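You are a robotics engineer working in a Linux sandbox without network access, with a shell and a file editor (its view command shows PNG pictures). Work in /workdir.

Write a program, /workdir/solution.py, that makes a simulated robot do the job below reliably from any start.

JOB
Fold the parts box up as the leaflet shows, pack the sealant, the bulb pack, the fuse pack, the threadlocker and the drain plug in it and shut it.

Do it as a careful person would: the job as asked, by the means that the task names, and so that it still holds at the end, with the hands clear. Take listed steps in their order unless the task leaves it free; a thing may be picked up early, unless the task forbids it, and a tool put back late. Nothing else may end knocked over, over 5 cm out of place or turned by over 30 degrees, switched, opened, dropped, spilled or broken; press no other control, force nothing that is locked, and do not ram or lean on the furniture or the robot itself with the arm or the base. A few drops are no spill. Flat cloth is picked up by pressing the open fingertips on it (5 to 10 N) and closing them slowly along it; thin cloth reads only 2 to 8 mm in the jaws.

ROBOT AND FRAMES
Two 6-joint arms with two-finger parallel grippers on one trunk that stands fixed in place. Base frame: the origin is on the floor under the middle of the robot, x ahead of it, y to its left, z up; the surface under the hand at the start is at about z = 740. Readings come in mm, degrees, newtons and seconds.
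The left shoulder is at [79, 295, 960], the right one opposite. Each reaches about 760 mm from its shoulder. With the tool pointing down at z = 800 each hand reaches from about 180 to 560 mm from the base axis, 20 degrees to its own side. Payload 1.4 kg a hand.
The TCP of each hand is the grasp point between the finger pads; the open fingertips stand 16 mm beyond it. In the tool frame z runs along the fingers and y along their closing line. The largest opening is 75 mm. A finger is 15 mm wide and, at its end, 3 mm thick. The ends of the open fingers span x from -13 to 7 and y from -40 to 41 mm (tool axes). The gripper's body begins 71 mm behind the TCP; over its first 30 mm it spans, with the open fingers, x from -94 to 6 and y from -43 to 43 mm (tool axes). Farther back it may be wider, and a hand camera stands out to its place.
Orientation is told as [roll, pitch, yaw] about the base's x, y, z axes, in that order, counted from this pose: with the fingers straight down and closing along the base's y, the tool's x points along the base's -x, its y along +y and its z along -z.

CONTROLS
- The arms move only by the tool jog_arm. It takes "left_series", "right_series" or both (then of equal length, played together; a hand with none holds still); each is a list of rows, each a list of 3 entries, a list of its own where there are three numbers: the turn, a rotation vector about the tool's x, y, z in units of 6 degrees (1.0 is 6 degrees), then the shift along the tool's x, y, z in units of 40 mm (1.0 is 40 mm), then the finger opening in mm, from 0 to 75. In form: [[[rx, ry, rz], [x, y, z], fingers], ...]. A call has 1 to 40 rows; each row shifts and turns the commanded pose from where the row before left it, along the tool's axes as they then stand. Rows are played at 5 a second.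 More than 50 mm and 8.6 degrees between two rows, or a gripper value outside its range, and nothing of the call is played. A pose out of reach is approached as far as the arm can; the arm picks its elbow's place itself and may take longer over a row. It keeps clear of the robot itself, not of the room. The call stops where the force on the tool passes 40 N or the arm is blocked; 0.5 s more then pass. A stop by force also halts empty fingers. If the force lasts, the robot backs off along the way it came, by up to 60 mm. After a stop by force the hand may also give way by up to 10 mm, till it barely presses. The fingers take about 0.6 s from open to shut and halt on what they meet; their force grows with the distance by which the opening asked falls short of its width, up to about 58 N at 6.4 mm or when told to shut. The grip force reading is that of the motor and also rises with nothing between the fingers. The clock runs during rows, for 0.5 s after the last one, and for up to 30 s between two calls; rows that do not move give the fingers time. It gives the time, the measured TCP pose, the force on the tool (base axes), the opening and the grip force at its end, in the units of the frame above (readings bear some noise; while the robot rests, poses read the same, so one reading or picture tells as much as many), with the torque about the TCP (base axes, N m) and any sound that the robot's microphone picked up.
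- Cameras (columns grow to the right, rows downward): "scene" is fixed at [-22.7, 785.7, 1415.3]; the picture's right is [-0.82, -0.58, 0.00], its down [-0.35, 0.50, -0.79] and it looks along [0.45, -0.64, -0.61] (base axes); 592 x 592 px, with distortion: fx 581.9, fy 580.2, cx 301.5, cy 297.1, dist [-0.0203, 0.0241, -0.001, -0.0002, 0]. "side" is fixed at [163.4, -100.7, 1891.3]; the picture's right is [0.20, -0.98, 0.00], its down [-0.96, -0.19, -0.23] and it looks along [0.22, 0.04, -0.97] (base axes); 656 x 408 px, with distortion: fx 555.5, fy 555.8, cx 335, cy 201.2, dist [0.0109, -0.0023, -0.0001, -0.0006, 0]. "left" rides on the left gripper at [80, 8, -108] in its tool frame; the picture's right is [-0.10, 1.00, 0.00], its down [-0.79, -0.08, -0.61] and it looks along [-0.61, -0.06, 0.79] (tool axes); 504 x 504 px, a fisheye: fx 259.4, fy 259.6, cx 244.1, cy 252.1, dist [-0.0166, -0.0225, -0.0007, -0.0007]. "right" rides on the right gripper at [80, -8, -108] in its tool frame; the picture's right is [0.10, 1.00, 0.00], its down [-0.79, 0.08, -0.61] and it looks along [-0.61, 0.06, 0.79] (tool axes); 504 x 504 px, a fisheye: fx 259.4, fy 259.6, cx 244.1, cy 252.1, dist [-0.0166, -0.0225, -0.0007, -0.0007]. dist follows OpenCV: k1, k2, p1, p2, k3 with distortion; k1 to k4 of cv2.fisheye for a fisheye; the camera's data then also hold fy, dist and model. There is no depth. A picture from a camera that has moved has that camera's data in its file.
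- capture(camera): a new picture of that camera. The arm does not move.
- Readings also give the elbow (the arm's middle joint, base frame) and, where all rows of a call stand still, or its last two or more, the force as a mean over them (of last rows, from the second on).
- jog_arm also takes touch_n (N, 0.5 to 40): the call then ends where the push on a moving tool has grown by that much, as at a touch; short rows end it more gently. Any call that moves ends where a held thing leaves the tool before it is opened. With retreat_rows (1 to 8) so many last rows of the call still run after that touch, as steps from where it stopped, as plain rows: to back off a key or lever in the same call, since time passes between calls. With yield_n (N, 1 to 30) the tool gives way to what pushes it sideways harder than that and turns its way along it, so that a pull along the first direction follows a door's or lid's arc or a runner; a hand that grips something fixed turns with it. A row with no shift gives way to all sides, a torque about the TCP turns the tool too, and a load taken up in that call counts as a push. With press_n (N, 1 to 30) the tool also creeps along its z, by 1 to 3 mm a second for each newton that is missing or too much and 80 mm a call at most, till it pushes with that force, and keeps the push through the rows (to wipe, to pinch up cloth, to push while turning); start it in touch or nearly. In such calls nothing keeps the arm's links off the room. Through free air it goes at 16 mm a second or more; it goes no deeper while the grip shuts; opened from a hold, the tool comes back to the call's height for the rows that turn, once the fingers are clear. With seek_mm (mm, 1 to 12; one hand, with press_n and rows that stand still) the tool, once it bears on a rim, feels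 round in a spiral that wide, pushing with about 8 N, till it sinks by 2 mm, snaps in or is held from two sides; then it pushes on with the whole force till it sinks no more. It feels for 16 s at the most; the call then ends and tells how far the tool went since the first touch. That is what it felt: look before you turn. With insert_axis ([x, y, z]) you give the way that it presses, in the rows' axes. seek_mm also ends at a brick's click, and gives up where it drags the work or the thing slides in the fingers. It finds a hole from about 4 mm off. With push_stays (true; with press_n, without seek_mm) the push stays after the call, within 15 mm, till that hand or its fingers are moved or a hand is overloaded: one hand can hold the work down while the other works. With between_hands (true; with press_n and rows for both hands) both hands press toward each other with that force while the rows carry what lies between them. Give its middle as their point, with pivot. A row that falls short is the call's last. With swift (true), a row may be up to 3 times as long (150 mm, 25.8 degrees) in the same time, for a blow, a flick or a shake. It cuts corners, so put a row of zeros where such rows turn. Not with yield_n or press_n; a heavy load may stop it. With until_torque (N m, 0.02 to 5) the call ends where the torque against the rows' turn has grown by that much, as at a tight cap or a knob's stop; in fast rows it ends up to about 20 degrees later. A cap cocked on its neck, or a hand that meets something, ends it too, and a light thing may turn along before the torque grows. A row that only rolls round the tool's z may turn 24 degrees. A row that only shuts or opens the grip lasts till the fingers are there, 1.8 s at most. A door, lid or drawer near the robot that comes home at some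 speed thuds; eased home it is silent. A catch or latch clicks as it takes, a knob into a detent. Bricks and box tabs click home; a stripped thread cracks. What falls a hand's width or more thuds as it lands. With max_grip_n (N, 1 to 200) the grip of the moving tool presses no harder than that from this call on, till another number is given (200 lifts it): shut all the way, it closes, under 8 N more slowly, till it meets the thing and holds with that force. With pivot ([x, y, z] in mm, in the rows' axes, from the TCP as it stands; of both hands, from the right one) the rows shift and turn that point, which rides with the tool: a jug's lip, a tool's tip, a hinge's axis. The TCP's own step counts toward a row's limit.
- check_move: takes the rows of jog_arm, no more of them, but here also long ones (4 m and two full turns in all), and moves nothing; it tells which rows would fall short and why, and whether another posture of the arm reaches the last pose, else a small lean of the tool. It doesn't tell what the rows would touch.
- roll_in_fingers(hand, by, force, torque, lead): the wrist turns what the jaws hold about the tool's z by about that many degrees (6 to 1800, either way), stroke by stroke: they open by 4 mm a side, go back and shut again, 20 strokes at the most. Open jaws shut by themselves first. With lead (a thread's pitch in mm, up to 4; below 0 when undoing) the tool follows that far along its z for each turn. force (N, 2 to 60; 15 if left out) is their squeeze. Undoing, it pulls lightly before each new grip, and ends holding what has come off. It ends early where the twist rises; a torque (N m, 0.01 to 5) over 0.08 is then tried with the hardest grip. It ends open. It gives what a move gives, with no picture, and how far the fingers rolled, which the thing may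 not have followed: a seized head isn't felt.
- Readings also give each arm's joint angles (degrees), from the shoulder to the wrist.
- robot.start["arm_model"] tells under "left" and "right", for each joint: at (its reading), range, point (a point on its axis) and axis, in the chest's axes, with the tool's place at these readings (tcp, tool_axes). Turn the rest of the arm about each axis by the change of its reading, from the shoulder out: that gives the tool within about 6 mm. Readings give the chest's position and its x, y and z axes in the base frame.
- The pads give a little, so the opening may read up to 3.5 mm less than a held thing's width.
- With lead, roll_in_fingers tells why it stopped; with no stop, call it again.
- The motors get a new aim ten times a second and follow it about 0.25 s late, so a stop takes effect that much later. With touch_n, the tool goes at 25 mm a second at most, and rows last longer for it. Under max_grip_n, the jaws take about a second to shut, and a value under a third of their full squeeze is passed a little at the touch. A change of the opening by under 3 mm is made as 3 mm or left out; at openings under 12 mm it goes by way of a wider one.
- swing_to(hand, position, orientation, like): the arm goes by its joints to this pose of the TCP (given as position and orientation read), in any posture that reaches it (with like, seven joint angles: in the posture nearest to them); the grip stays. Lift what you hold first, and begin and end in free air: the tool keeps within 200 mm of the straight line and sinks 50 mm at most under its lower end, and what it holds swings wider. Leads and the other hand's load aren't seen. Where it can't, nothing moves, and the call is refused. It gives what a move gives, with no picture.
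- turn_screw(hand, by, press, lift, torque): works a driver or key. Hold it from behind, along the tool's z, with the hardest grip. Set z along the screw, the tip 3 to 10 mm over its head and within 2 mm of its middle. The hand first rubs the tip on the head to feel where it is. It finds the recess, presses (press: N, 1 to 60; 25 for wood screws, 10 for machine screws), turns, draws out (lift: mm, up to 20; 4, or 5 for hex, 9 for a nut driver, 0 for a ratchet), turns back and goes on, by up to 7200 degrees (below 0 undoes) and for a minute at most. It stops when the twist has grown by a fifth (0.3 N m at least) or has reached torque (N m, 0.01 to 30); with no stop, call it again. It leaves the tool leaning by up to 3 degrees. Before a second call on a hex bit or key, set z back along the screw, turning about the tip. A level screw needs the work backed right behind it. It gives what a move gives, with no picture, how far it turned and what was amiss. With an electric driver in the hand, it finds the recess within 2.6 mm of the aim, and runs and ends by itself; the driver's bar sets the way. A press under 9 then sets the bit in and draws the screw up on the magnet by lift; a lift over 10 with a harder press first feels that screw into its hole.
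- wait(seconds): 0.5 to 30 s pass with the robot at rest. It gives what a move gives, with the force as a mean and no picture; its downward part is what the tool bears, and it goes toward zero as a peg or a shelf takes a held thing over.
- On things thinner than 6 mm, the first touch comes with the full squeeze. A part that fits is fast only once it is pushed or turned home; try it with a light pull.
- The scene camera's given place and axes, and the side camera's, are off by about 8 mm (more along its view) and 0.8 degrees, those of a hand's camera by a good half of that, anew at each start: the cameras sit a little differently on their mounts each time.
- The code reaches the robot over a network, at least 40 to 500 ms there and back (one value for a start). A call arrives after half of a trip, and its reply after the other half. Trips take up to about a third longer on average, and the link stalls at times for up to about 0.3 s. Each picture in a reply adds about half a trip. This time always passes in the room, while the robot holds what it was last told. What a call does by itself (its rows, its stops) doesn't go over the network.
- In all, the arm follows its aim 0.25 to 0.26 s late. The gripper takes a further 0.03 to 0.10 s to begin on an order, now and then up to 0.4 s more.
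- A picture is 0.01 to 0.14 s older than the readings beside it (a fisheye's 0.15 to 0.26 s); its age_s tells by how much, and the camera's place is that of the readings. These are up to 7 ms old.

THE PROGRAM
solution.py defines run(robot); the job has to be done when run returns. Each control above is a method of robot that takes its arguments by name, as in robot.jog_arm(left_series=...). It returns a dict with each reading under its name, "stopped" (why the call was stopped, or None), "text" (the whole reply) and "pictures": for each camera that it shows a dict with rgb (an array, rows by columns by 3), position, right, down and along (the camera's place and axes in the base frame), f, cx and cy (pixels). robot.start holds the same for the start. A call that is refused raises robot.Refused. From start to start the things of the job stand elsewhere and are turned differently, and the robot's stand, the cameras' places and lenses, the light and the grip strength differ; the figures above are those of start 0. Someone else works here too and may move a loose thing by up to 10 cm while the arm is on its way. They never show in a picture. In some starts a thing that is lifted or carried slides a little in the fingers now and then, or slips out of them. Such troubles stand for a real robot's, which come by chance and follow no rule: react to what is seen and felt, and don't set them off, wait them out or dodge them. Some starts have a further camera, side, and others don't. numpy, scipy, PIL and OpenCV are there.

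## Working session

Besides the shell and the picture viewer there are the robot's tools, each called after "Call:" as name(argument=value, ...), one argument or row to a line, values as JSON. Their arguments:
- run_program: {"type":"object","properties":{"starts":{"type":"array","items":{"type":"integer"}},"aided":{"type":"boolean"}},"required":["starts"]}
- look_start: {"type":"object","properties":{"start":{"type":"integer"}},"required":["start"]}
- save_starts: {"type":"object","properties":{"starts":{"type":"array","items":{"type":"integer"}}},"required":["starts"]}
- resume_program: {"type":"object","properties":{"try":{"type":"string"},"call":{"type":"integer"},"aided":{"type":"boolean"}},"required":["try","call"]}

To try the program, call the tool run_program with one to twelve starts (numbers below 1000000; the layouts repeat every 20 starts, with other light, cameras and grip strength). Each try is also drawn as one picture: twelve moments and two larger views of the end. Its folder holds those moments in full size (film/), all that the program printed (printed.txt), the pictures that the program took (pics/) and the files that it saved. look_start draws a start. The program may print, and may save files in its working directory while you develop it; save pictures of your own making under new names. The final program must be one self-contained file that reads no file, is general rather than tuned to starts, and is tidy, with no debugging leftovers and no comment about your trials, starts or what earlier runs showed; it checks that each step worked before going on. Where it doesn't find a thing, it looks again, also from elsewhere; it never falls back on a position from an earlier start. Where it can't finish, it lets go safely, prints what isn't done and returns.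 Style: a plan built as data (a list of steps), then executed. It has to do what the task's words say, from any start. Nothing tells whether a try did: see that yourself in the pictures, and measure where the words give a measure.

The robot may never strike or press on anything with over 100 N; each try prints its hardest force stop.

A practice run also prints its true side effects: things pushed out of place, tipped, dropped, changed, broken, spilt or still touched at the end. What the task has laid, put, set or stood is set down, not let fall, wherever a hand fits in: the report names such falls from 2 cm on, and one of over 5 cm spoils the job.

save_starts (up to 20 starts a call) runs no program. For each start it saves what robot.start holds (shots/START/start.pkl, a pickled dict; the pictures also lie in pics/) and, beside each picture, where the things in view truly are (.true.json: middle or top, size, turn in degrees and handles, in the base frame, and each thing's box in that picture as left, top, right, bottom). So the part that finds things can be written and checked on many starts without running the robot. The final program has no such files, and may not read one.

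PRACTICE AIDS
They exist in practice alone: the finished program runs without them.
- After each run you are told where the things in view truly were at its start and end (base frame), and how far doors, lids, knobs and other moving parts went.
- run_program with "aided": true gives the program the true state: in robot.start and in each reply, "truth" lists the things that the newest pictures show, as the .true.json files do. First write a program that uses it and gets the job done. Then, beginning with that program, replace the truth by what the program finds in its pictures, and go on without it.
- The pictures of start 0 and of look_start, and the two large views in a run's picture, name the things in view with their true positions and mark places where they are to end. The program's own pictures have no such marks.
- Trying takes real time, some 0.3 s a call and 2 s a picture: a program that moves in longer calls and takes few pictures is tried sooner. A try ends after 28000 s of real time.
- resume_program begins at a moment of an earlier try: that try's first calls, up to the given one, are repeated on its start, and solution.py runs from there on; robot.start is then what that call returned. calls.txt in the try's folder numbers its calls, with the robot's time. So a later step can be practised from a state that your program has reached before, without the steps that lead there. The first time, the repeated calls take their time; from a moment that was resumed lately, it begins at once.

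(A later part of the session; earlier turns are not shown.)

```bash
cd /workdir; cat src/p3_vision.py src/p4_motion.py
```

```text
# ---------------------------------------------------------------- pictures

def camera_pose(picture):
    axes = np.array([picture["right"], picture["down"], picture["along"]], float).T
    return frame(Rotation.from_matrix(axes).as_matrix(), picture["position"])


def unit(vectors):
    return vectors / (np.linalg.norm(vectors, axis=-1, keepdims=True) + 1e-9)


def small_move(values, centre=np.zeros(3)):
    """A shift and a turn about `centre`, from six numbers."""
    R = turn(values[3:])
    return frame(R, centre - R @ centre + values[:3])


class View:
    """A picture, where it was taken from, and the balls of the robot that stand in its way."""

    def __init__(self, picture, pose, balls):
        self.lens, self.pose, self.eye = picture, pose, pose[:3, 3]
        self.balls = balls[np.linalg.norm(balls[:, :3] - self.eye, axis=1) > balls[:, 3] + 22]
        rgb = cv2.GaussianBlur(picture["rgb"].astype(np.float32), (0, 0), 0.6) + 8
        red, green, blue = np.log(rgb).transpose(2, 0, 1)
        self.light, self.warm, self.green = np.log(rgb.mean(axis=2)), red - blue, green - (red + blue) / 2

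    def pixels(self, points):
        x, y, z = np.moveaxis(apply(inverse(self.pose), points), -1, 0)
        k = self.lens["dist"]
        if self.lens["model"] == "fisheye":
            radius = np.hypot(x, y) + 1e-9
            angle = np.minimum(1.5, np.arctan2(radius, z))
            scale = angle * np.polyval([*k[3::-1], 1], angle ** 2) / radius
            u, v = x * scale, y * scale
        else:
            x, y = np.clip([x, y] / np.maximum(z, 1), -2, 2)
            square = x * x + y * y
            scale = np.polyval([k[4], k[1], k[0], 1], square)
            u = x * scale + 2 * k[2] * x * y + k[3] * (square + 2 * x * x)
            v = y * scale + 2 * k[3] * x * y + k[2] * (square + 2 * y * y)
        return np.stack([self.lens["f"] * u + self.lens["cx"], self.lens["fy"] * v + self.lens["cy"]], axis=-1)

    def shows(self, points):
        """Which of the points (n, 3) lie in the picture and are not hidden by the robot."""
        pixels, sight = self.pixels(points), points - self.eye
        far = np.linalg.norm(sight, axis=1)
        shown = ((pixels > 3) & (pixels < vec(*self.light.shape[::-1]) - 4)).all(axis=1)
        shown &= sight @ self.pose[:3, 2] > 0.47 * far
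        sight = sight / far[:, None]
        for *centre, radius in self.balls:
            along = sight @ (centre - self.eye)
            shown &= (along < 0) | (along > far + radius) | (norm(centre - self.eye) ** 2 - along ** 2 > (radius + 3) ** 2)
        for low, high in [CHEST_PLATE]:
            first, last = np.sort([(low - self.eye) / (sight + 1e-9), (high - self.eye) / (sight + 1e-9)], axis=0)
            shown &= np.maximum(0, first.max(axis=1)) > np.minimum(far, last.min(axis=1))
        return shown

    @staticmethod
    def values(image, pixels):
        flat = pixels.reshape(len(pixels), -1, 2).astype(np.float32)
        return cv2.remap(image, flat, None, cv2.INTER_LINEAR, borderMode=cv2.BORDER_REPLICATE).reshape(pixels.shape[:-1])


# ---------------------------------------------------------------- finding the box by its edges

# How an edge shows: card against grey, a dashed cut, card against card, the dark line of a flat crease.
OUTLINE, FLUTES, SHADE, CREASE = range(4)
PANEL_NAMES = list(PANELS)
Edges = namedtuple("Edges", "panel point along outward kind")


def rim_pieces(length=9.0):
    """Short pieces of every panel's rim: the panel, the panel joined on there or -1, the middle, the way out."""
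    pieces = []
    for index, (name, panel) in enumerate(PANELS.items()):
        kin = [other for other in PANELS if other == panel.parent or PANELS[other].parent == name]
        for a, b in zip(panel.outline, np.roll(panel.outline, -1, axis=0)):
            count, out = int(norm(b - a) / length), unit(vec(b[1] - a[1], a[0] - b[0]))
            out = -out if inside_outline(((a + b) / 2 + 0.5 * out)[None], panel.outline)[0] else out
            for point in (a + (b - a) * (k + 0.5) / count for k in range(count)):
                joined = [other for other in kin if inside_outline((point + out)[None], PANELS[other].outline)[0]]
                pieces.append((index, PANEL_NAMES.index(joined[0]) if joined else -1, *point, CARD / 2, *out, 0))
    pieces = np.array(pieces)
    return pieces[:, 0].astype(int), pieces[:, 1].astype(int), pieces[:, 2:5], pieces[:, 5:]


RIM_PANEL, RIM_JOINED, RIM_POINT, RIM_OUT = rim_pieces()


def carried_by(name):
    """The numbers of a panel and of those that hang on it."""
    return [PANEL_NAMES.index(name)] + [k for other in HINGED if PANELS[other].parent == name for k in carried_by(other)]


def placed(frames, panel, points, share=1.0):
    """Points (share 1) or directions (share 0) of panels, in the base frame."""
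    return np.einsum("nij,nj->ni", frames[panel, :3, :3], points) + share * frames[panel, :3, 3]


def first_panel(frames, eye, points, skip=-1):
    """The first panel on the line of sight through each point, or -1, and how far beyond the point it lies."""
    far = np.linalg.norm(points - eye, axis=1)
    found, beyond = np.full(len(points), -1), np.full(len(points), np.inf)
    for index, panel in enumerate(PANELS.values()):
        start = apply(inverse(frames[index]), eye)
        sight = (points - eye) @ frames[index, :3, :3]
        share = (CARD / 2 - start[2]) / (sight[:, 2] + 1e-9)
        hit = start[:2] + share[:, None] * sight[:, :2]
        near = (hit > panel.outline.min(axis=0)).all(axis=1) & (hit < panel.outline.max(axis=0)).all(axis=1)
        near = np.flatnonzero(near & (share > 0) & ((share - 1) * far < beyond) & (index != skip))
        near = near[inside_outline(hit[near], panel.outline)]
        found[near], beyond[near] = index, (share[near] - 1) * far[near]
    return found, beyond


def visible_edges(frames, view, panels=None):
    """The pieces of rim that the view should show, with the way to the outside of each in the picture."""
    chosen = np.isin(RIM_PANEL, panels) if panels else slice(None)
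    panel, joined, middle, out = RIM_PANEL[chosen], RIM_JOINED[chosen], RIM_POINT[chosen], RIM_OUT[chosen]
    along = np.cross(Z, out)
    sight = view.eye - placed(frames, panel, middle)
    far = np.linalg.norm(sight, axis=1)
    facing, above = ((sight * placed(frames, panel, axis, 0)).sum(axis=1) / far for axis in (out, 0 * out + Z))
    face = np.where((facing > 0) == (above > 0), -1, 1)[:, None] * Z
    rim = middle + face * CARD / 2
    across = unit(np.cross(sight, placed(frames, panel, along, 0)))
    across *= np.sign((across * placed(frames, panel, out + face, 0)).sum(axis=1))[:, None]
    points = placed(frames, panel, rim)
    beside, depth = first_panel(frames, view.eye, points + 3.5 * across, panel)
    clear = view.shows(points) & view.shows(points + 4 * across) & (points[:, 2] > TABLE - 6)
    clear &= (first_panel(frames, view.eye, points - 2 * across, panel)[1] > -3) & (depth > -3)
    flat = (joined > panel) & ((frames[panel, :3, 2] * frames[joined, :3, 2]).sum(axis=1) > 0.9)
    kinds = {OUTLINE: beside < 0,
             FLUTES: (joined < 0) & (abs(out[:, 0]) > 0.7) & (facing > 0.45) & (far < 1.7 * view.lens["f"]),
             SHADE: (beside >= 0) & (beside != joined) & (depth > 8) & ((facing < 0.2) | (abs(out[:, 0]) < 0.7)),
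             CREASE: flat & (above > 0.5) & (far < 1.2 * view.lens["f"])}
    picks = [np.flatnonzero(clear & kinds[kind]) for kind in kinds]
    kind, pick = np.repeat(list(kinds), list(map(len, picks))), np.concatenate(picks)
    outward = unit(view.pixels(points[pick] + across[pick]) - view.pixels(points[pick]))
    point = np.choose(kind[:, None], [rim[pick], middle[pick], rim[pick], middle[pick] + Z * CARD / 2])
    return Edges(panel[pick], point, along[pick], outward, kind)


def edge_strength(frames, view, edges, reach):
    """How much the picture looks like each edge, from 0 to 1, at steps of half a pixel across it."""
    centres, along = placed(frames, edges.panel, edges.point), placed(frames, edges.panel, edges.along, 0)
    line = view.pixels(centres[:, None] + np.linspace(-3.6, 3.6, 5)[:, None] * along[:, None])
    offsets = np.arange(-2 * reach - 8, 2 * reach + 9) / 2
    pixels = line[:, :, None] + offsets[:, None] * edges.outward[:, None, None]
    warm, light = view.values(view.warm, pixels).mean(axis=1), view.values(view.light, pixels)
    shade, dashes = light.mean(axis=1), light.std(axis=1)

    def at(profile, *steps):
        return np.mean([np.roll(profile, -step, axis=1)[:, 8:-8] for step in steps], axis=0)

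    strength = np.choose(edges.kind[:, None], [
        (at(warm, -3) - at(warm, 3)) / 0.3, (at(dashes, -1, 0, 1) - 0.02) / 0.1,
        abs(at(shade, -3) - at(shade, 3)) / 0.4, (at(shade, -8, 8) - at(shade, -1, 1)) / 0.12])
    return offsets[8:-8], np.tanh(np.maximum(0, strength))


def edge_score(box, view, panels=None, reach=2):
    """How many pieces of rim the picture bears out, less a toll for each that it should show."""
    frames = box.frames()
    edges = visible_edges(frames, view, panels)
    if not len(edges.kind):
        return 0.0
    return float((edge_strength(frames, view, edges, reach)[1].max(axis=1) - 0.3).sum())


Fit = namedtuple("Fit", "box doubt found share")


def fit_box(box, view, leeway, reaches=(14, 9, 6, 4, 3)):
    """Moves the box and its creases until its edges lie on those in the picture.

    `leeway` tells how far each of the six pose numbers ("pose") and each named crease may be off. The fit
    holds the moved box, each crease's remaining doubt, the count of edges found and their share of those sought.
    """
    names = [name for name in leeway if name != "pose"]
    spread = vec(*leeway["pose"], *(leeway[name] for name in names))
    centre = box.pose[:3, 3]

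    def moved(values):
        changes = {name: box.angles[name] + change for name, change in zip(names, values[6:])}
        return Box(small_move(values[:6], centre) @ box.pose, box.angles | changes)

    values = np.zeros(len(spread))
    for reach in reaches:
        frames = moved(values).frames()
        edges = visible_edges(frames, view)
        if (edges.kind < SHADE).sum() < 10:
            return Fit(box, dict(zip(names, spread[6:])), 0, 0.0)
        offsets, strength = edge_strength(frames, view, edges, reach)
        here = view.pixels(placed(frames, edges.panel, edges.point))
        slopes = np.array([((view.pixels(placed(moved(values + 0.1 * step).frames(), edges.panel, edges.point)) - here)
                            * edges.outward).sum(axis=1) / 0.1 for step in np.eye(len(values))]).T
        inner = strength[:, 1:-1]
        peaks = np.where((inner >= strength[:, :-2]) & (inner > strength[:, 2:]) & (inner > 0.25), inner, 0)
        change, rows = np.zeros(len(values)), np.arange(len(peaks))
        for width in np.geomspace(reach, max(0.7, reach / 5), 8):
            off = offsets[1:-1] - (slopes @ change)[:, None]
            best = (peaks ** 2 / (1 + (off / width) ** 2)).argmax(axis=1)
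            miss = off[rows, best]
            weight = peaks[rows, best] ** 2 / (1 + (miss / width) ** 2) ** 2 * np.where(edges.kind < SHADE, 1, 0.4)
            weight /= max(1.5, width) ** 2
            normal = slopes.T @ (slopes * weight[:, None]) + np.diag(spread ** -2.0)
            change += np.linalg.solve(normal, slopes.T @ (weight * miss) - (values + change) / spread ** 2)
        values += change
    found = (peaks[rows, best] > 0) & (abs(miss) < 1.6)
    doubt = np.sqrt(np.diag(np.linalg.inv(normal)))[6:]
    return Fit(moved(values), dict(zip(names, doubt)), int(found.sum()), float(found[edges.kind < SHADE].mean()))


def search_crease(box, view, name, low, high):
    """The angle of one crease that the picture bears out best."""
    angles = np.arange(low, high + 1, 2.5)
    scores = [edge_score(Box(box.pose, box.angles | {name: angle}), view, carried_by(name)) for angle in angles]
    return float(angles[np.argmax(scores)])


# ---------------------------------------------------------------- the table seen from above

GRID_STEP, GRID_CORNER = 3.0, vec(120, -750)
GRID = np.stack(np.meshgrid(*(corner + GRID_STEP * np.arange(count) for corner, count in zip(GRID_CORNER, (260, 500))),
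                            indexing="ij"), axis=-1)
Ground = namedtuple("Ground", "shown light warm green")


def ground_of(view, height=0.0):
    """The view laid onto a level plane, with the table's own shade and colour taken out."""
    points = np.dstack([GRID, np.full(GRID.shape[:2], TABLE + height)])
    sight = points - view.eye
    shown = view.shows(points.reshape(-1, 3)).reshape(GRID.shape[:2]) & (unit(sight)[..., 2] < -0.3)
    light, warm, green = (view.values(image, view.pixels(points)) for image in (view.light, view.warm, view.green))
    if shown.sum() < 100:
        return Ground(shown & False, light, warm, green)
    grey = shown & (abs(warm - np.percentile(warm[shown], 25)) < 0.08)
    return Ground(shown, *(layer - np.median(layer[grey]) for layer in (light, warm, green)))


def to_grid(points):
    return (np.asarray(points)[..., :2] - GRID_CORNER) / GRID_STEP


def card_evidence(ground):
    """Above 0 where the ground has the card's colour, below 0 where it has another."""
    card = (ground.warm > 0.25) & (ground.warm < 1.0) & (abs(ground.green) < 0.2)
    return np.where(card, 1, -1).astype(np.float32) * ground.shown


def search_box(box, views, yaws):
    """The place on the table where the box's outline best covers what has the card's colour in the views."""
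    evidence, best = [card_evidence(ground_of(view)) for view in views], (-np.inf, box)
    half = 125
    for yaw in yaws:
        turned = Box(about(box.pose[:3, 3], Z, yaw) @ box.pose, box.angles)
        score = 0
        for view, card in zip(views, evidence):
            stamp = np.zeros((2 * half + 1, 2 * half + 1), np.float32)
            for panel, T in zip(PANELS.values(), turned.frames()):
                sight = apply(T, np.pad(panel.outline, ((0, 0), (0, 1)))) - view.eye
                cast = view.eye + sight * ((TABLE - view.eye[2]) / np.minimum(sight[:, 2:], -20))
                cv2.fillPoly(stamp, [np.int32((cast - box.pose[:3, 3])[:, 1::-1] / GRID_STEP + half + 0.5)], 1)
            score = score + cv2.filter2D(card, -1, stamp, borderType=cv2.BORDER_CONSTANT)
        if score.max() > best[0]:
            place = GRID[np.unravel_index(score.argmax(), score.shape)]
            best = score.max(), Box(shifted(turned.pose, [*(place - box.pose[:2, 3]), 0]), box.angles)
    return best[1]


# ---------------------------------------------------------------- moving the arms

# A waypoint: the true pose, the opening, the force to put on the work at the tool's point `at`,
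# and a set-off of the joints on top of that.
Way = namedtuple("Way", "pose opening force at trim", defaults=(None, (0, 0, 0), fingertip(), 0))
ROW_LIMIT = (48, 8.3)


def read_pose(reply, name):
    roll, pitch, yaw = reply[name + "_orientation"]
    return frame(rz(yaw) @ ry(pitch) @ rx(roll) @ FINGERS_DOWN, reply[name + "_position"])


class Arm:
    """One arm. Its joints are soft, so each command is set off for friction and for the force wanted."""

    def __init__(self, name, reply):
        self.name, self.side = name, SIDE[name]
        self.offsets = np.zeros(6)                      # true joint angles less the read ones
        self.camera = inverse(read_pose(reply, name)) @ camera_pose(reply["pictures"][name])
        self.mount = np.eye(4)                          # true camera pose in the reported one
        self.friction = vec(0.25, 0.65, 0.6, 0.45, 0.5, 0.35)
        self.heading = np.zeros(6)                      # which way each joint last went
        self.lean = np.zeros(6)                         # joint set-off that makes the force
        self.opening = 75.0
        self.note(reply)
        self.sent = read_pose(reply, name)
        self.aim = self.pose

    def note(self, reply):
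        self.read = joints_for(self.side, read_pose(reply, self.name))[0]
        self.force = np.array(reply[self.name + "_contact_force"])
        self.width = reply[self.name + "_grip_width"]

    @property
    def pose(self):
        return forward(self.side, self.read + self.offsets)

    def balls(self):
        return arm_balls(self.side, self.read + self.offsets, self.width)

    def miss(self, way):
        return norm(apply(self.pose, way.at) - apply(way.pose, way.at))

    def joints(self, pose):
        q, margin = joints_for(self.side, pose)
        if margin < 0.5:
            raise Trouble(f"the {self.name} arm does not reach {np.round(pose[:3, 3])}")
        return q

    def commands(self, ways, step, rotation):
        """The poses and openings to command along the waypoints; the arm's aim moves on to the last one."""
        aim, lean, opening, heading, last = self.aim, self.lean, self.opening, self.heading, self.sent
        previous, commands = joints_for(self.side, aim)[0] + lean, []
        for way in ways:
            torque = jacobian(self.side, self.joints(way.pose), way.at).T @ np.asarray(way.force, float)
            new_lean = np.degrees(torque / JOINT_STIFFNESS) + way.trim
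            new_opening = opening if way.opening is None else way.opening
            if new_opening > opening and opening == self.opening < self.width - 4:
                opening = max(new_opening, self.width)  # out of a grip the fingers open at once
            count = max(steps_between(aim, way.pose, step, rotation), math.ceil(abs(new_lean - lean).max() / 2.5))
            for k, pose in enumerate(between(aim, way.pose, count, way.at), 1):
                q = self.joints(pose) + lean + (new_lean - lean) * k / count
                heading = np.clip(heading + (q - previous) / 0.15, -1, 1)
                previous = q
                command = np.clip(q - self.offsets + heading * self.friction, *(JOINT_RANGE + (1, -1)).T)
                command[2] = max(command[2], ELBOW_BEND + 12)
                target = forward(self.side, command)
                fingers = float(opening + (new_opening - opening) * k / count)
                commands += [(part, fingers) for part in between(last, target, steps_between(last, target, *ROW_LIMIT))]
                last = target
            aim, lean, opening = way.pose, new_lean, new_opening
        self.aim, self.lean, self.opening, self.heading = aim, lean, opening, heading
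        return commands or [(last, float(opening))]

    def way_back(self, pose, fingers):
        return [(part, float(fingers)) for part in between(self.sent, pose, steps_between(self.sent, pose, 20, 4))]

    def row(self, pose, fingers):
        move, self.sent = inverse(self.sent) @ pose, pose
        return [(turn_of(move[:3, :3]) / 6).tolist(), (move[:3, 3] / 40).tolist(), fingers]


class Hands:
    """Both arms and the link to the robot."""

    def __init__(self, robot):
        self.robot = robot
        self.arms = {name: Arm(name, robot.start) for name in SIDE}
        self.heard = ""
        self.waiting = None

    def other(self, arm):
        return self.arms["left" if arm.name == "right" else "right"]

    def note(self, reply):
        for arm in self.arms.values():
            arm.note(reply)
        self.heard += str(reply.get("heard") or "")

    def play(self, queues, **options):
        """Plays up to 40 commands an arm. Gives why it was cut short, if it was."""
        series = {arm.name + "_series": [arm.row(*command) for command in queue] for arm, queue in queues.items()}
        reply = self.robot.jog_arm(**series, **options)
        self.note(reply)
        why = reply["stopped"] or next((str(reply[key]) for key in reply if "out of reach" in key), None)
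        if why:                                         # the robot now aims both arms at where they are
            for arm in self.arms.values():
                wanted, arm.sent = arm.sent, read_pose(reply, arm.name)
                if arm not in queues and arm.lean.any():
                    self.waiting = {arm: arm.way_back(wanted, arm.opening)}
            if self.waiting:
                waiting, self.waiting = self.waiting, None
                self.play(waiting)
        return why

    def move(self, paths, step=8.0, rotation=5.0, still=0, **options):
        """Takes each arm along its waypoints, `step` mm a row, then stands for `still` rows."""
        queues = {arm: arm.commands(ways, step, rotation) for arm, ways in paths.items()}
        while any(queues.values()):
            count = max(map(len, queues.values())) + still
            queues, still = {arm: queue + queue[-1:] * (count - len(queue)) for arm, queue in queues.items()}, 0
            why = self.play({arm: queue[:40] for arm, queue in queues.items()}, **options)
            row = re.search(r"row (\d+)", why or "")
            if not why:
                queues = {arm: queue[40:] for arm, queue in queues.items()}
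            elif "left the tool" in why and row:
                done = int(row[1])
                queues = {arm: arm.way_back(*queue[done - 1]) + queue[done:] for arm, queue in queues.items()}
            else:
                for arm in queues:
                    arm.aim, arm.lean, arm.heading = arm.pose, np.zeros(6), np.zeros(6)
                raise Trouble(f"a move was cut short: {why}")

    def track(self, arm, ways, within=2.5, times=3, trim=0, **options):
        """Goes from waypoint to waypoint and works off what the arm falls short of each; gives the set-off reached."""
        for way in ways:
            for _ in range(times):
                self.move({arm: [way._replace(trim=trim)]}, **options)
                trim = trim + 0.8 * (arm.joints(way.pose) - arm.read - arm.offsets)
                if arm.miss(way) < within:
                    break
        return trim
```

```bash
cd /workdir; cat src/p5_bench.py src/p6_fold.py; cat solution.py | cut -c1-300 | head -40
```

```text
# ---------------------------------------------------------------- the work place

class Bench:
    """The hands together with what is known of the things round them."""

    def __init__(self, robot):
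        self.hands = Hands(robot)
        self.arms = self.hands.arms
        self.box = None
        self.blocks = []                                # (low, high, pose) of things to keep off
        self.random = np.random.default_rng(1)

    def room(self, arm, q, opening):
        """How much more room than needed the arm has: to the other arm, the chest, the table and the rest."""
        balls = arm_balls(arm.side, q, opening)
        hand = balls[:HAND_BALL_COUNT + 4]
        lowest = (hand[:, 2] - hand[:, 3]).min() - TABLE
        gaps = [gap_to_balls(balls, self.hands.other(arm).balls()) - 28, gap_to_block(balls, *CHEST_PLATE) - 22,
                lowest - 30, self.box.gap(hand) - 22 if self.box and lowest < 290 else 99]
        return vec(*gaps, min([gap_to_block(balls, *block) for block in self.blocks], default=99) - 22)

    def route(self, arm, goal, opening):
        """Joint angles that lead to the goal without touching anything."""
        start = joints_for(arm.side, arm.aim)[0]
        need = np.minimum(0, np.minimum(self.room(arm, start, opening), self.room(arm, goal, opening)) - 3)

        def line(a, b):
            return np.linspace(a, b, int(abs(a - b).max() / 3.5) + 2)[1:]

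        def free(a, b):
            return all((self.room(arm, q, opening) >= need).all() and joints_for(arm.side, forward(arm.side, q))[1] > 0.5
                       for q in self.random.permutation(line(a, b)))

        def drawn_off(q, reach):
            shift = self.random.normal(vec(0, 0.3 * arm.side, 0.7) * reach, 0.4 * reach)
            drawn, margin = joints_for(arm.side, shifted(forward(arm.side, q), shift))
            return drawn if margin > 1 and free(q, drawn) else q

        if free(start, goal):
            return line(start, goal)
        for attempt in range(120):
            first, last = (drawn_off(q, 50 + 2 * attempt) for q in (start, goal))
            if free(first, last):
                return np.vstack([line(start, first), line(first, last), line(last, goal)])
        raise Trouble(f"the {arm.name} arm has no free way to {np.round(forward(arm.side, goal)[:3, 3])}")

    def travel(self, arm, way, still=0):
        """A quick move through free air."""
        opening = arm.opening if way.opening is None else way.opening
        route = self.route(arm, arm.joints(way.pose), max(opening, arm.opening))
        ways = [Way(forward(arm.side, q), way.opening) for q in route]
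        self.hands.move({arm: ways}, step=45, rotation=8, still=still)

    def move(self, arm, *ways, **options):
        self.hands.move({arm: ways}, **options)


# ---------------------------------------------------------------- folding

class Folder:
    """The hand movements that fold the box. Poses are told in the box's frame."""

    def __init__(self, bench):
        self.bench, self.box = bench, bench.box
        names = ("left", "right") if self.box.mirrored else ("right", "left")
        self.front, self.back = (bench.arms[name] for name in names)

    def way(self, pose, opening=None, force=(0, 0, 0), at=fingertip()):
        flip = vec(1, -1, 1) if self.box.mirrored else 1
        return Way(self.box.tool_pose(pose), opening, self.box.pose[:3, :3] @ np.asarray(force, float), at * flip)

    def yaw_of(self, arm):
        """The yaw at which the fingers close across the box, with the camera on the arm's own side."""
        return 90 if arm is self.front else -90

    def raise_hand(self, arm, height):
        """Takes off any force, then lifts the fingertips straight up to that height."""
        rise = TABLE + height - apply(arm.aim, fingertip())[2]
        self.bench.move(arm, Way(arm.aim), Way(shifted(arm.aim, Z * max(0, rise))), step=20)

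    def hold(self, arm, x, y, pitch=40, above=75):
        """Presses the card on the table with the fingertips."""
        def at_height(z, force=0):
            return self.way(hand_pose((x, y, z), self.yaw_of(arm), pitch, at=vec(7, 0, 16)), 24, (0, 0, -force), vec(7, 0, 16))

        self.bench.travel(arm, at_height(above))
        self.bench.move(arm, at_height(12), step=20)
        self.bench.move(arm, at_height(2), at_height(2, 22), step=4)

    def break_crease(self, arm, name, along, yaw, pitch=0, angle=45, reach=None, press=21, grip=12.5, tilt=3.5):
        """Lifts a flat panel: one fingertip presses behind the crease, the other takes its edge, and the hand rolls."""
        panel = PANELS[name]
        out, axis = panel.outward, fold_axis(name)
        span = (reach or panel.length) + 8
        inner = -np.sign(rz(yaw)[:, 1] @ out)
        point = panel.hinge + abs(axis) * along - 8 * out + Z * (CARD / 2 - 1)

        push = -Z - 0.25 * out

        def rolled(by, opening, height=0, force=0, command=None):
            at = fingertip(inner, opening) + vec(6 * (pitch > 0), 0, 0)
            pose = about(point, axis, by - tilt) @ hand_pose(point, yaw, pitch, at=at)
            return self.way(shifted(pose, Z * height), opening if command is None else command, force * push, at)

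        wide, tight = min(75, span + 7), span - 3
        self.bench.travel(arm, rolled(0, wide, 35))
        self.bench.move(arm, rolled(0, wide, 9), step=20)
        self.bench.move(arm, rolled(0, wide), rolled(0, wide, force=press), step=4)
        self.bench.move(arm, rolled(0, tight, force=press, command=0), still=4, max_grip_n=grip)
        self.bench.move(arm, *(rolled(by, tight, force=press, command=0) for by in np.arange(6, angle + 1, 6)), step=12, rotation=6.5)
        self.bench.move(arm, rolled(angle, tight, force=press, command=wide), rolled(angle, wide), rolled(angle - 10, wide, 50), step=15)

    def fold_over(self, arm, name, along, yaw, pitch, peak, press, dwell, roll=0, opening=56):
        """Takes a raised panel by its edge, folds it over as far as `peak` and keeps it pressed there."""
        panel, start = PANELS[name], self.box.angles[name]
        out, axis, length = panel.outward, fold_axis(name), panel.length
        hinge = panel.hinge + abs(axis) * along
        at = fingertip(np.sign(rz(yaw)[:, 1] @ out), opening) + 6 * X
        radius = 35

        def tip(u, z, push=0, toward=90):
            c, s = cos_sin(toward)
            return self.way(hand_pose(hinge + u * out + z * Z, yaw, pitch, roll, at), opening, push * (c * Z - s * out), at)

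        def behind(angle, push=0, gap=1.4):
            c, s = cos_sin(angle)
            return tip(radius * c + gap * s, radius * s - gap * c, push, min(160, 1.25 * angle - 22.5))

        def resistance(angle):
            return 5 * min(1, (angle - start + 5) / 55)

        c, s = cos_sin(start)
        depth = min(length * s - 4, length - radius)
        self.bench.travel(arm, tip(length * c + 10, length * s + 35))
        self.bench.move(arm, tip(length * c + 10, length * s - depth), step=15)
        ways = []
        for angle in np.arange(start, 90, 8):
            c, s = cos_sin(angle)
            share = (angle - start) / (90 - start)
            ways.append(tip(length * c - 9 * max(0, 1 - angle / 70), length * s - depth - (length - radius - depth) * share, 0.8 * resistance(angle)))
        self.bench.move(arm, *ways, behind(90, resistance(90)), step=8)
        trim = 0
        for angle in (104, 120, 136):
            if angle <= peak:
                trim = self.bench.hands.track(arm, [behind(angle, resistance(angle))], trim=trim, within=4, step=5)
                self.peek(arm, name, angle)
        if peak > 136:
            self.bench.move(arm, *(behind(136 + (peak - 136) * share, 5 + (press - 5) * share)._replace(trim=trim * (1 - share))
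                                   for share in (0.3, 0.6, 1)), step=4, still=2)
        self.bench.hands.robot.wait(seconds=dwell)
        self.peek(arm, name)
        back = [behind(angle, gap=4) for angle in np.arange(peak - 10, 85, -12)]
        self.bench.move(arm, *back, tip(16, radius), tip(16, length + 25), step=14)

    def fold_ear(self, arm, side, end, peak, dwell=0, pitch=0):
        """Grips an ear of a standing side and turns it in about its crease, as far as `peak`."""
        s, e = {"far": 1, "near": -1}[side], {"back": 1, "front": -1}[end]
        wall = side + " side"
        hinge = vec(101.5 * s, 78.2 * e, 35)
        grip = hand_pose(hinge + Y * e * (39 + 5 * s), -90 * s * e, pitch)
        rest = first = self.box.angles[f"{side} {end} ear"]

        def turned(angle, opening, height=0, lean=88):
            pose = about(hinge, Z, s * e * angle) @ grip
            pose = about(apply(pose, fingertip()), Z, s * e * max(0, first - angle)) @ pose
            return self.way(shifted(about(PANELS[wall].hinge, fold_axis(wall), lean - 90) @ pose, Z * height), opening)

        while first < rest + 70 and min(joints_for(arm.side, turned(angle, 0).pose)[1] for angle in (rest, first)) < 3:
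            first += 3
        self.peek(arm, first)
        wide, lean = min(75, 30 + first - rest), self.box.angles[wall]
        self.bench.travel(arm, turned(rest, wide, 55, lean))
        self.bench.move(arm, turned(rest, wide, 0, lean), step=15)
        self.bench.move(arm, *(turned(rest + (first - rest) * share, wide * (1 - share) + 13 * share) for share in (0.25, 0.5, 0.75, 1)))
        self.bench.move(arm, turned(first, 0), still=4, max_grip_n=25)
        self.peek(arm)
        self.bench.move(arm, *(turned(angle, 0) for angle in np.linspace(first, peak, 20)[1:]), step=10, rotation=8, still=5 * dwell)
        self.peek(arm)
        self.bench.move(arm, *(turned(angle, 0) for angle in np.linspace(peak, 86, 9)[1:]), turned(86, 0, lean=95), step=10, rotation=8.2)
        self.peek(arm)
        self.bench.move(arm, turned(86, 26, lean=95), still=1, max_grip_n=200)
        self.bench.move(arm, turned(86, 26, 55, 95), step=20)

    def on_inner_wall(self, wall, curl, along):
        """A point on the inner wall's outer face, `along` from its crease."""
        top = np.interp(curl, (0, 40, 150, 180), (0, 10, 20, 65))
        angles = dict.fromkeys(HINGED, 0) | {"front wall": wall, "wall top": top, "inner wall": curl - top}
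        return apply(panel_frames(angles)["inner wall"], (0, -141.3 - along, 0))

    def raise_front(self, x=-5, pitch=30, last=130):
        """Scoops under the inner wall's edge, grips it, curls it over and raises the front wall with it."""
        arm = self.front

        def scoop(point, opening=32, force=(0, 0, 0)):
            at = fingertip(-1, opening) + 6 * X
            return self.way(about(point, X, 45) @ hand_pose(point + x * X, 0, pitch, 0, at), opening, force, at)

        def held(wall, curl, opening=0, drawn=0, force=(0, 0, 0)):
            point = self.on_inner_wall(wall, curl, 22 + drawn) + x * X
            pose = hand_pose(point, 0, pitch, 0, fingertip(-1, CARD) + 6 * X)
            return self.way(about(point, X, 90 - wall - curl) @ pose, opening, force)

        angles = self.box.angles
        edge = self.on_inner_wall(angles["front wall"], angles["wall top"] + angles["inner wall"], 50.9)
        self.bench.travel(arm, scoop(vec(0, -206, 40)))
        self.bench.move(arm, scoop(vec(0, -206, 14)), step=15)
        self.bench.move(arm, scoop(vec(0, -206, 6)), scoop(vec(0, edge[1] + 12, 6)),
                        scoop(self.on_inner_wall(8, 37, 22), force=(0, 2, 2)), held(8, 37, 13), step=5)
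        self.bench.move(arm, held(8, 37), still=4, max_grip_n=40)
        self.peek(arm)
        path = [held(8 + 82 * share, 37 + (last - 127) * share, force=(0, 2 + 2 * share, -2.5)) for share in np.linspace(0, 1, 16)[1:]]
        self.bench.move(arm, *path, step=10, rotation=7.5, still=1)
        self.peek(arm)
        self.bench.hands.track(arm, path[-1:], within=4, still=10)
        self.peek(arm)
        self.bench.move(arm, held(70, 34), held(52, 26), step=10, rotation=7.5)
        self.bench.move(arm, held(52, 26, 22), held(52, 26, 22, 55), step=15, max_grip_n=200)

    def roll_front(self, along=32):
        """One fingertip turns the inner wall down over the ears; then both fingers squeeze it home."""
        arm = self.front

        def prongs(point, roll, opening, force=(0, 0), command=None):
            at = fingertip(1, opening)
            return self.way(hand_pose(point, 0, 0, roll, at), opening if command is None else command, (0, *force), at)

        def pushing(facing):
            wall = np.interp(facing, (first, max(160, first + 50)), (rest, 91))
            roll, inward, down = (np.interp(facing, (140, 160, 180, 215, 245), values) for values in (
                (45, 42, 28, 5, 0), (3, 5, 5, 4, 2), (1, 2, 3, 4, 3)))
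            point = self.on_inner_wall(wall, facing - wall, along + np.interp(facing, (200, 245), (0, 6)))
            outside = -83.5 - 48 * cos_sin(wall)[0] - 20 * (facing < 135)
            return prongs(point, roll, (point[1] - outside) / cos_sin(roll)[0], (inward, -down))

        rest = self.box.angles["front wall"]
        first = rest + self.box.angles["wall top"] + self.box.angles["inner wall"]
        touch = self.on_inner_wall(rest, first - rest, along)
        self.bench.travel(arm, prongs(touch + vec(0, -45, 25), 45, 50))
        self.bench.move(arm, prongs(touch + vec(0, -14, 2), 45, 50), step=15)
        trim = 0
        for facing in np.arange(245, first + 5, -17)[::-1]:
            trim = self.bench.hands.track(arm, [pushing(facing)], trim=trim, step=6, times=2, within=4)
            self.peek(arm, round(facing), round(arm.miss(pushing(facing)), 1))
        self.bench.move(arm, prongs((0, -55, 20), 0, 36, (-1, -3)), prongs((0, -52, 12), -3, 38, (0, -3)),
                        prongs((0, -51, 5), -5, 40, (0, -5)), step=4, still=1)

    def hook_tabs(self):
        """Squeezes the inner wall upright at its foot, then rolls the hand, which shears the tabs down into their slots."""
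        arm = self.front

        def squeezing(roll, opening, down, height=7, command=0):
            at = fingertip(-1, opening)
            pose = about(vec(0, -83, 53), X, min(0, roll + 5)) @ hand_pose((0, -83, height), 0, 0, max(roll, -5), at)
            return self.way(pose, command, (0, 0, -down), at)

        self.peek(arm)
        self.bench.move(arm, squeezing(-5, 26, 3), still=4, max_grip_n=25)
        self.peek(arm)
        self.bench.move(arm, squeezing(-5, 16, 2), still=4, max_grip_n=200)
        self.peek(arm)
        self.bench.move(arm, squeezing(-3, 10, 4, 9), still=1, max_grip_n=12)
        for roll in (-10, -15, -20):
            self.bench.move(arm, squeezing(roll, 10 - 0.6 * (roll + 5), 7, 9), rotation=3, still=1)
            self.peek(arm, roll)
        self.bench.move(arm, squeezing(-20, 25, 0, 11, 34), squeezing(0, 15, 0, 14, 50), max_grip_n=200)
        self.peek(arm)
        self.raise_hand(arm, 85)

    def press_tabs(self, x=0, press=24):
        """Presses on the wall's top until the tabs click home."""
        arm = self.front

        def on_top(z, force=0):
            return self.way(hand_pose((x, -78, z), 90), 20, (0, 0, -force))

        self.bench.travel(arm, on_top(85))
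        self.bench.move(arm, on_top(60), step=10)
        self.bench.move(arm, on_top(55), on_top(55, press), step=4, still=2)
        self.bench.move(arm, on_top(55), on_top(80), step=12)

    def on_lid(self, name, along, depth, wall, lid, flap=0, x=0):
        """A point of the lid or the flap at these angles: `along` from its crease and `depth` from its outer face."""
        angles = dict.fromkeys(HINGED, 0) | {"back wall": wall, "lid": lid, "flap": flap}
        return apply(panel_frames(angles)[name], (x, PANELS[name].hinge[1] + along, depth))

    def gripping_front(self, z, opening, force=0):
        return self.way(hand_pose((30, -78, z), 0, 10), opening, (0, 0, -force))

    def grip_front(self):
        """Grips the front wall, so that the box can neither slide nor tip."""
        self.bench.travel(self.front, self.gripping_front(90, 32))
        self.bench.move(self.front, self.gripping_front(28, 32), step=12)
        self.bench.move(self.front, self.gripping_front(28, 0), still=4, max_grip_n=35)
        self.bench.move(self.front, self.gripping_front(28, 0, 10))

    def ungrip_front(self):
        self.bench.move(self.front, self.gripping_front(28, 0), self.gripping_front(28, 32), max_grip_n=200)
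        self.bench.move(self.front, self.gripping_front(90, 32), step=15)

    def on_front(self, y, z, force=0):
        at = fingertip(1, 14)
        return self.way(hand_pose((40, y, z), 0, 0, 55, at), 14, (0, 0, -force), at)

    def hold_front(self):
        """Presses on the front wall's top, with the hand leaning out of the lid's way."""
        self.bench.travel(self.front, self.on_front(-95, 95))
        self.bench.move(self.front, self.on_front(-78, 63), step=12)
        self.bench.move(self.front, self.on_front(-77.5, 55), self.on_front(-77.5, 55, 18), step=4)

    def free_front(self):
        self.bench.move(self.front, self.on_front(-77, 56), self.on_front(-85, 62), self.on_front(-135, 66), step=10)

    def lift_lid(self, wall=55, pitch=35):
        """Grips the flap and lifts the lid and the back wall with it."""
        arm, rest = self.back, self.box.angles["flap"]

        def held(angle, flap, opening=0, drawn=0):
            point = self.on_lid("flap", 24 + drawn, CARD / 2, angle, 0, flap)
            return self.way(about(point, X, angle + flap - 90) @ hand_pose(point, 0, pitch), opening)

        self.bench.travel(arm, held(0, rest, 30, 50))
        self.bench.move(arm, held(0, rest, 30), step=12)
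        self.bench.move(arm, held(0, rest), still=4, max_grip_n=25)
        self.bench.move(arm, *(held(angle, min(rest, 138 - angle)) for angle in np.linspace(0, wall, 12)[1:]), step=14, still=10)
        self.peek(arm)
        self.bench.move(arm, *(held(angle, 138 - angle) for angle in np.linspace(wall, 18, 5)[1:]), step=20)
        self.bench.move(arm, held(18, rest, 36), held(18, rest, 36, 55), step=15, max_grip_n=200)

    def pushing_lid(self, wall, lid, along=132, gap=0, force=0, pitch=10, x=0):
        point = self.on_lid("lid", along, -gap, wall, lid, x=x)
        roll = np.interp(wall + lid, (90, 170), (-52, -40))
        c, s = cos_sin(wall + lid)
        return self.way(about(point, X, roll) @ hand_pose(point, 0, pitch), 14, force * vec(0, -s, c))

    def on_corner(self, lid, flap, reach, force=(0, 0), x=-15, pitch=18, wall=88, low=27):
        """One fingertip on the lid, `reach` from its front edge, and the other on the flap."""
        upper = self.on_lid("lid", PANELS["lid"].length - reach, 0, wall, lid, x=x)
        line = upper - self.on_lid("flap", low, 0, wall, lid, flap, x)
        at = fingertip(1, norm(line))
        return self.way(hand_pose(upper, 0, pitch, math.degrees(math.atan2(line[2], line[1])), at), norm(line), (0, *force), at)

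    def peek(self, arm, *names):
        pass
import sys; sys.path.insert(0,'/workdir/dev')
from lib import *
HOME=(290,330,215,0,22,0)
TOUR=[(300,400,190,20,30,0),(280,120,220,0,22,0),(410,160,170,80,-20,-20),(400,0,130,75,20,-45),(410,40,130,-25,15,35),(370,80,120,-45,30,-45),(360,190,120,-60,30,25),(380,60,180,-80,-10,40),(410,80,120,-90,20,-15)]
def run(robot,pose=None):
    tap=Tap(robot);b=Bench(tap)
    if isinstance(robot,Fake): b.box=Box(frame(None,(400,0,740)));checked(b)
    tap.extra=lambda:dict(arms={h:{k:getattr(a,k) for k in('sent','aim','lean','heading','opening')} for h,a in b.arms.items()})
    b.blocks=[(vec(520,-350,740),vec(900,350,860),None),(vec(560,-350,740),vec(900,350,1030),None)]
    def go(arm,x,y,z,yaw,pitch,roll):
        s=arm.side;b.travel(arm,Way(hand_pose((x,y*s,740+z),yaw*s,pitch,roll*s),14),still=2);tap.capture(camera=arm.name)
    try:
        first=sorted(b.arms.values(),key=lambda a:-abs(a.pose[1,3]))
        for arm in first: go(arm,*HOME)
        tap.capture(camera='scene')
        for arm in first:
            for p in TOUR: go(arm,*p)
            b.travel(arm,Way(hand_pose((290,330*arm.side,955),0,22)))
    except Trouble as e: print('TROUBLE',e)
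    finally: tap.save()
```

```bash
cd /workdir/dev; cat lib.py proto.py dry.py mk.py vt.py
```

```text
import sys,pickle,json,os
sys.path.insert(0,'/workdir/dev')
import mk
open('/tmp/all_%d.py'%os.getpid(),'w').write(mk.source())
exec(compile(mk.source(),'/tmp/all_%d.py'%os.getpid(),'exec'))
np.set_printoptions(precision=1,suppress=True,linewidth=200)
TN={'left side':'near side','right side':'far side','left front ear':'near front ear','right front ear':'far front ear','left back ear':'near back ear','right back ear':'far back ear','left lid wing':'near wing','right lid wing':'far wing','lid flap':'flap'}
def short(n): return {'far wing':'FWi','near wing':'NWi'}.get(n) or (''.join(w[0] for w in n.split()).upper() if ' ' in n else n)
CAL0={'left':(vec(0.09,0.68,-0.27,0.5,0.47,-3.48),vec(0.79,-2.75,-4.99,-0.04,-0.21,0.06)),
      'right':(vec(0.49,-0.1,0.82,-1.41,1.29,2.83),vec(2.04,3.91,1.78,0.05,0.04,0.1))}
class Tap:
    """logs every call"""
    def __init__(s,r): s.r=r;s.start=r.start;s.Refused=r.Refused;s.log=[('start',None,r.start)];s.extra=None
    def __getattr__(s,n):
        def f(**k):
            r=getattr(s.r,n)(**k);s.log.append((n,dict(k,extra=s.extra() if s.extra else None),r))
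            if r.get('heard'): print('   SOUND',len(s.log)-1,r['heard'])
            return r
        return f
    def save(s):
        if not isinstance(s.r,Fake): pickle.dump(s.log,open('log.pkl','wb'))
def truth_into(box,truth,pose=True):
    got={}
    for t in truth:
        if t['name']=='parts box' and pose:
            box.pose=frame(rz(t['yaw']),[*t['centre'][:2],740])
            if abs(t['yaw'])>90: box.pose=box.pose@np.diag([-1.,1,1,1])
        if 'now' in t:
            n=t['name'][10:];n=TN.get(n,n)
            if box.mirrored: n=n.replace('near','@').replace('far','near').replace('@','far')
            got[n]=t['now']
    return got
class Fake:
    fake=True
    class Refused(Exception): pass
    def __init__(s,i):
        s.start=pickle.load(open(f'/workdir/shots/{i}/start.pkl','rb'));s.T={h:read_pose(s.start,h) for h in SIDE};s.g={h:75 for h in SIDE};s.t=0
    def rep(s):
        r={'stopped':None,'text':'','clock':s.t,'pictures':s.start['pictures'],'truth':[]}
        for h in SIDE: r.update({h+'_position':s.T[h][:3,3],h+'_orientation':Rotation.from_matrix(s.T[h][:3,:3]@FINGERS_DOWN).as_euler('xyz',degrees=True),h+'_contact_force':[0,0,0],h+'_grip_width':s.g[h],h+'_finger_force':0})
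        return r
    def jog_arm(s,**k):
        for h in SIDE:
            for t,p,g in k.get(h+'_series',[]): s.T[h]=s.T[h]@frame(turn(np.array(t)*6),np.array(p)*40);s.g[h]=g
        s.t+=.9+.2*len(k.get('left_series') or k['right_series'])
        return s.rep()
    def capture(s,camera): return s.rep()
    def wait(s,seconds): return s.rep()
def checked(bench):
    """offline: wanted poses stand for the true ones; prints tight places"""
    H=bench.hands;mv=H.move;import traceback
    def move(paths,*a,**k):
        for arm,ways in paths.items():
            o=H.other(arm);ob=arm_balls(o.side,joints_for(o.side,o.aim)[0],o.opening);A=arm.aim;g=arm.opening;worst={}
            for w in ways:
                g=g if w.opening is None else w.opening
                for T in between(A,w.pose,steps_between(A,w.pose,20,8),w.at):
                    q,m=joints_for(arm.side,T);b=arm_balls(arm.side,q,g);body=b[FINGER_BALL_COUNT:]
                    for key,v,lim in (('arm',gap_to_balls(b,ob),18),('plate',gap_to_block(b,*CHEST_PLATE),16),('table',(body[:,2]-body[:,3]).min()-740,12),('box',bench.box.gap(body[:20]),6),('joint',m,4)):
                        if v<lim and v<worst.get(key,(99,))[0]: worst[key]=(round(v),q.round().astype(int).tolist() if key=='joint' else '')
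                A=w.pose
            if worst:
                fr=[f for f in traceback.extract_stack() if f.name not in('move','travel','<module>','f')][-1]
                print('  tight',arm.name,fr.name,fr.lineno,worst)
        mv(paths,*a,**k)
        for arm in H.arms.values(): arm.read=joints_for(arm.side,arm.aim)[0]-arm.offsets
    H.move=move
from lib import *
class F(Folder):
    def setup(s,tap): s.last={};s.lastp=0;s.tap=tap;s.fake=isinstance(tap.r,Fake)
    def see(s,*cams,pose=True,keep=True,**guess):
        got={}
        for c in cams:
            c={'f':s.front.name,'b':s.back.name}.get(c,c);r=s.tap.capture(camera=c);got.update(truth_into(s.box,r['truth'],pose))
        if keep: s.box.angles.update({n:guess[short(n)] for n in HINGED if short(n) in guess});s.box.angles.update(got)
        if not s.fake: print(f"#{len(s.tap.log)-1}",{short(n):round(v) for n,v in got.items() if abs(v-s.last.get(n,0))>1},*([] if norm(s.box.pose-s.lastp)<1 else [s.box.pose[:2,3],round(heading(s.box.pose))]));s.last.update({n:v for n,v in got.items() if abs(v-s.last.get(n,0))>1});s.lastp=s.box.pose
    def peek(s,arm,*names):
        if not s.fake: print('  pk',*names,s.tip(arm),arm.force,arm.width,end=' ');s.see(arm.name,pose=False,keep=False)
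    def tip(s,arm): return apply(inverse(s.box.pose)@arm.pose,fingertip())
    def drag(s,goals,N=10):
        b=s.bench;spots={s.front:(0,-165),s.back:(0,308)}
        loc=lambda arm,z,F=0:s.way(hand_pose((*spots[arm],z),s.yaw_of(arm),15,at=vec(7,0,16)),60,(0,0,-F),vec(7,0,16))
        for arm in spots: b.travel(arm,loc(arm,50))
        b.hands.move({a:[loc(a,10)] for a in spots},step=20);b.hands.move({a:[loc(a,2),loc(a,2,N)] for a in spots},step=4)
        for x,y,yaw in goals:
          goal=frame(rz(yaw),(x,y,740))@(MIRROR if s.box.mirrored else np.eye(4))
          for k in range(3):
            d=goal[:3,3]-s.box.pose[:3,3];M=goal@inverse(s.box.pose)
            if norm(d)<5 and abs(heading(M))<1.5: break
            n=int(max(norm(d)/7,abs(heading(M))/1.5))+1;paths={}
            for a in spots:
                Ts=[frame(None,d*i/n)@about(s.box.pose[:3,3],Z,heading(M)*i/n)@a.aim for i in range(n+1)]
                v=Ts[1][:3,3]-Ts[0][:3,3];paths[a]=[Way(T,None,vec(0,0,-N)+.55*N*v/norm(v),vec(7,0,16)) for T in Ts]
            b.hands.move(paths,step=20);s.box.pose=goal;s.see('side')
        for a in spots: a.aim=shifted(a.pose,Z*3)
        b.hands.move({a:[Way(a.aim),Way(shifted(a.aim,Z*60))] for a in spots},step=20)
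def begin(robot,pose=None):
    tap=Tap(robot);b=Bench(tap)
    for h,a in b.arms.items(): a.offsets=CAL0[h][0];a.aim=a.pose
    b.box=Box(frame(rz(3.2),(379,64,740)) if pose is None else pose)
    f=F(b);f.setup(tap)
    if f.fake: checked(b)
    tap.extra=lambda:dict(arms={h:{k:getattr(a,k) for k in('sent','aim','lean','heading','opening')} for h,a in b.arms.items()},pose=b.box.pose.copy(),angles=dict(b.box.angles))
    return tap,b,f
def park(f,arm):
    f.bench.travel(arm,Way(hand_pose((330,330*arm.side,940))))
def shift_item(b,arm,p,yaw,to):
    P=lambda p,z,g=None:Way(hand_pose((*p,740+z),yaw),g)
    b.travel(arm,P(p,60,75));b.move(arm,P(p,4),step=15);b.move(arm,P(p,4,0),still=3,max_grip_n=10)
    b.move(arm,P(p,16),P(to,16),P(to,4),step=25);b.move(arm,P(to,4,75),still=2,max_grip_n=200);b.move(arm,P(to,70),step=30)

def resume(robot,run,call):
    """call must be the last jog of a move"""
    import glob
    log=pickle.load(open(glob.glob(f'/workdir/runs/{run}*')[0]+'/log.pkl','rb'));x=log[call][1]['extra']
    robot.start=dict(log[call][2] if isinstance(robot,Fake) else robot.start,pictures=log[0][2]['pictures'])
    if isinstance(robot,Fake): robot.T={h:x['arms'][h]['sent'] for h in SIDE}
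    tap,b,f=begin(robot)
    tap.log=log[:call+1]
    for h,a in b.arms.items(): a.__dict__.update(x['arms'][h])
    for k in range(call,len(log)):
        if k>call and log[k][0]!='capture': x=log[k][1]['extra'];break
    b.box.pose=x['pose'];b.box.angles=x['angles']
    return tap,b,f
import sys,runpy
from proto import *
ns=runpy.run_path(os.environ.get('S','/workdir/solution.py'))
for a in sys.argv[1:] or ['']:
    r=Fake(0);print('--',a)
    try: ns['run'](r,*([frame(None,(*map(float,a.split(',')),740))] if a else []))
    except Trouble as e:
        import traceback;print('TROUBLE',e,[(f.name,f.lineno) for f in traceback.extract_tb(e.__traceback__)][1:4])
    print('time',r.t)
import glob
def source(): return ''.join(open(f).read() for f in sorted(glob.glob('/workdir/src/p*.py')))
from lib import *
import glob,time
def load(run): return pickle.load(open(sorted(glob.glob('/workdir/runs/'+run+'*'))[-1]+'/log.pkl','rb'))
def views(log,cal=CAL0):
    st=log[0][2];M={h:inverse(read_pose(st,h))@camera_pose(st['pictures'][h]) for h in SIDE};last=st
    for i,(n,k,r) in enumerate(log):
        if 'left_position' in r: last=r
        if n=='capture' and k['camera'] in SIDE:
            h=k['camera'];p=r['pictures'][h]
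            q={a:joints_for(SIDE[a],read_pose(last,a))[0]+cal[a][0] for a in SIDE}
            q[h]=joints_for(SIDE[h],camera_pose(p)@inverse(M[h]))[0]+cal[h][0]
            balls=np.vstack([arm_balls(SIDE[a],q[a],last[a+'_grip_width']) for a in SIDE])
            yield i,h,View(p,forward(SIDE[h],q[h])@M[h]@small_move(cal[h][1]),balls),r,k
def draw(view,box,W=504,text=''):
    m=cv2.resize(view.lens['rgb'][:,:,::-1],None,fx=W/504,fy=W/504,interpolation=cv2.INTER_CUBIC).copy();fr=box.frames();e=visible_edges(fr,view)
    for p,k in zip((view.pixels(placed(fr,e.panel,e.point))+.5)*W/504-.5,e.kind): cv2.circle(m,tuple((p*16).astype(int)),22,[(0,0,255),(0,255,0),(255,0,0),(255,255,0)][k],-1,cv2.LINE_AA,4)
    m=m[::-1,::-1].copy();cv2.putText(m,text,(5,18),0,.6,(0,255,255),2);return m
def sheet(ims,n):
    ims=list(ims)
    while len(ims)%n: ims.append(ims[0]*0)
    cv2.imwrite('/workdir/v/m.png',np.vstack([np.hstack(ims[i:i+n]) for i in range(0,len(ims),n)]))
if __name__=='__main__':
    log=load(sys.argv[1]);lo,hi=int(sys.argv[2]),int(sys.argv[3]);true=Box(np.eye(4));rng=np.random.default_rng(0);ims=[];V={i:(h,v) for i,h,v,r,k in views(log)}
    for i,(n,k,r) in enumerate(log):
        if 'truth' not in r or n not in('capture','start'): continue
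        if i: true.angles.update(k['extra']['angles']) if not i%1000 else None
        old=dict(true.angles);true.angles.update(truth_into(true,r['truth']))
        if i not in V or not lo<=i<=hi: continue
        h,v=V[i];ch=[n for n in HINGED if abs(old[n]-true.angles[n])>5];t=time.time()
        g=Box(small_move(rng.uniform(-1,1,6)*[8,8,0,0,0,1.5],true.pose[:3,3])@true.pose,dict(true.angles))
        for n in ch: g.angles[n]+=rng.uniform(-12,12)
        lee={'pose':(12,12,1.5,.4,.4,2.5)}|{n:15 if n in ch else 2 for n in HINGED if n in ch or abs(true.angles[n])>5}
        F=fit_box(g,v,lee);g=F.box
        for n in ch: g.angles[n]=search_crease(g,v,n,true.angles[n]-30+.7,true.angles[n]+30)
        F=fit_box(g,v,lee,(5,4,3));d=F.box.pose@inverse(true.pose)
        print(i,h[0],F.found,round(F.share,2),F.box.pose[:3,3]-true.pose[:3,3],turn_of(d[:3,:3]),' '.join(f"{'*'*(n in ch)}{short(n)}{true.angles[n]:.0f}:{F.box.angles[n]-true.angles[n]:+.1f}~{F.doubt[n]:.1f}" for n in F.doubt if n in ch or abs(F.box.angles[n]-true.angles[n])>1.5),round(time.time()-t,1))
        ims.append(draw(v,F.box,text=str(i)))
    sheet(ims[:12],3)
```

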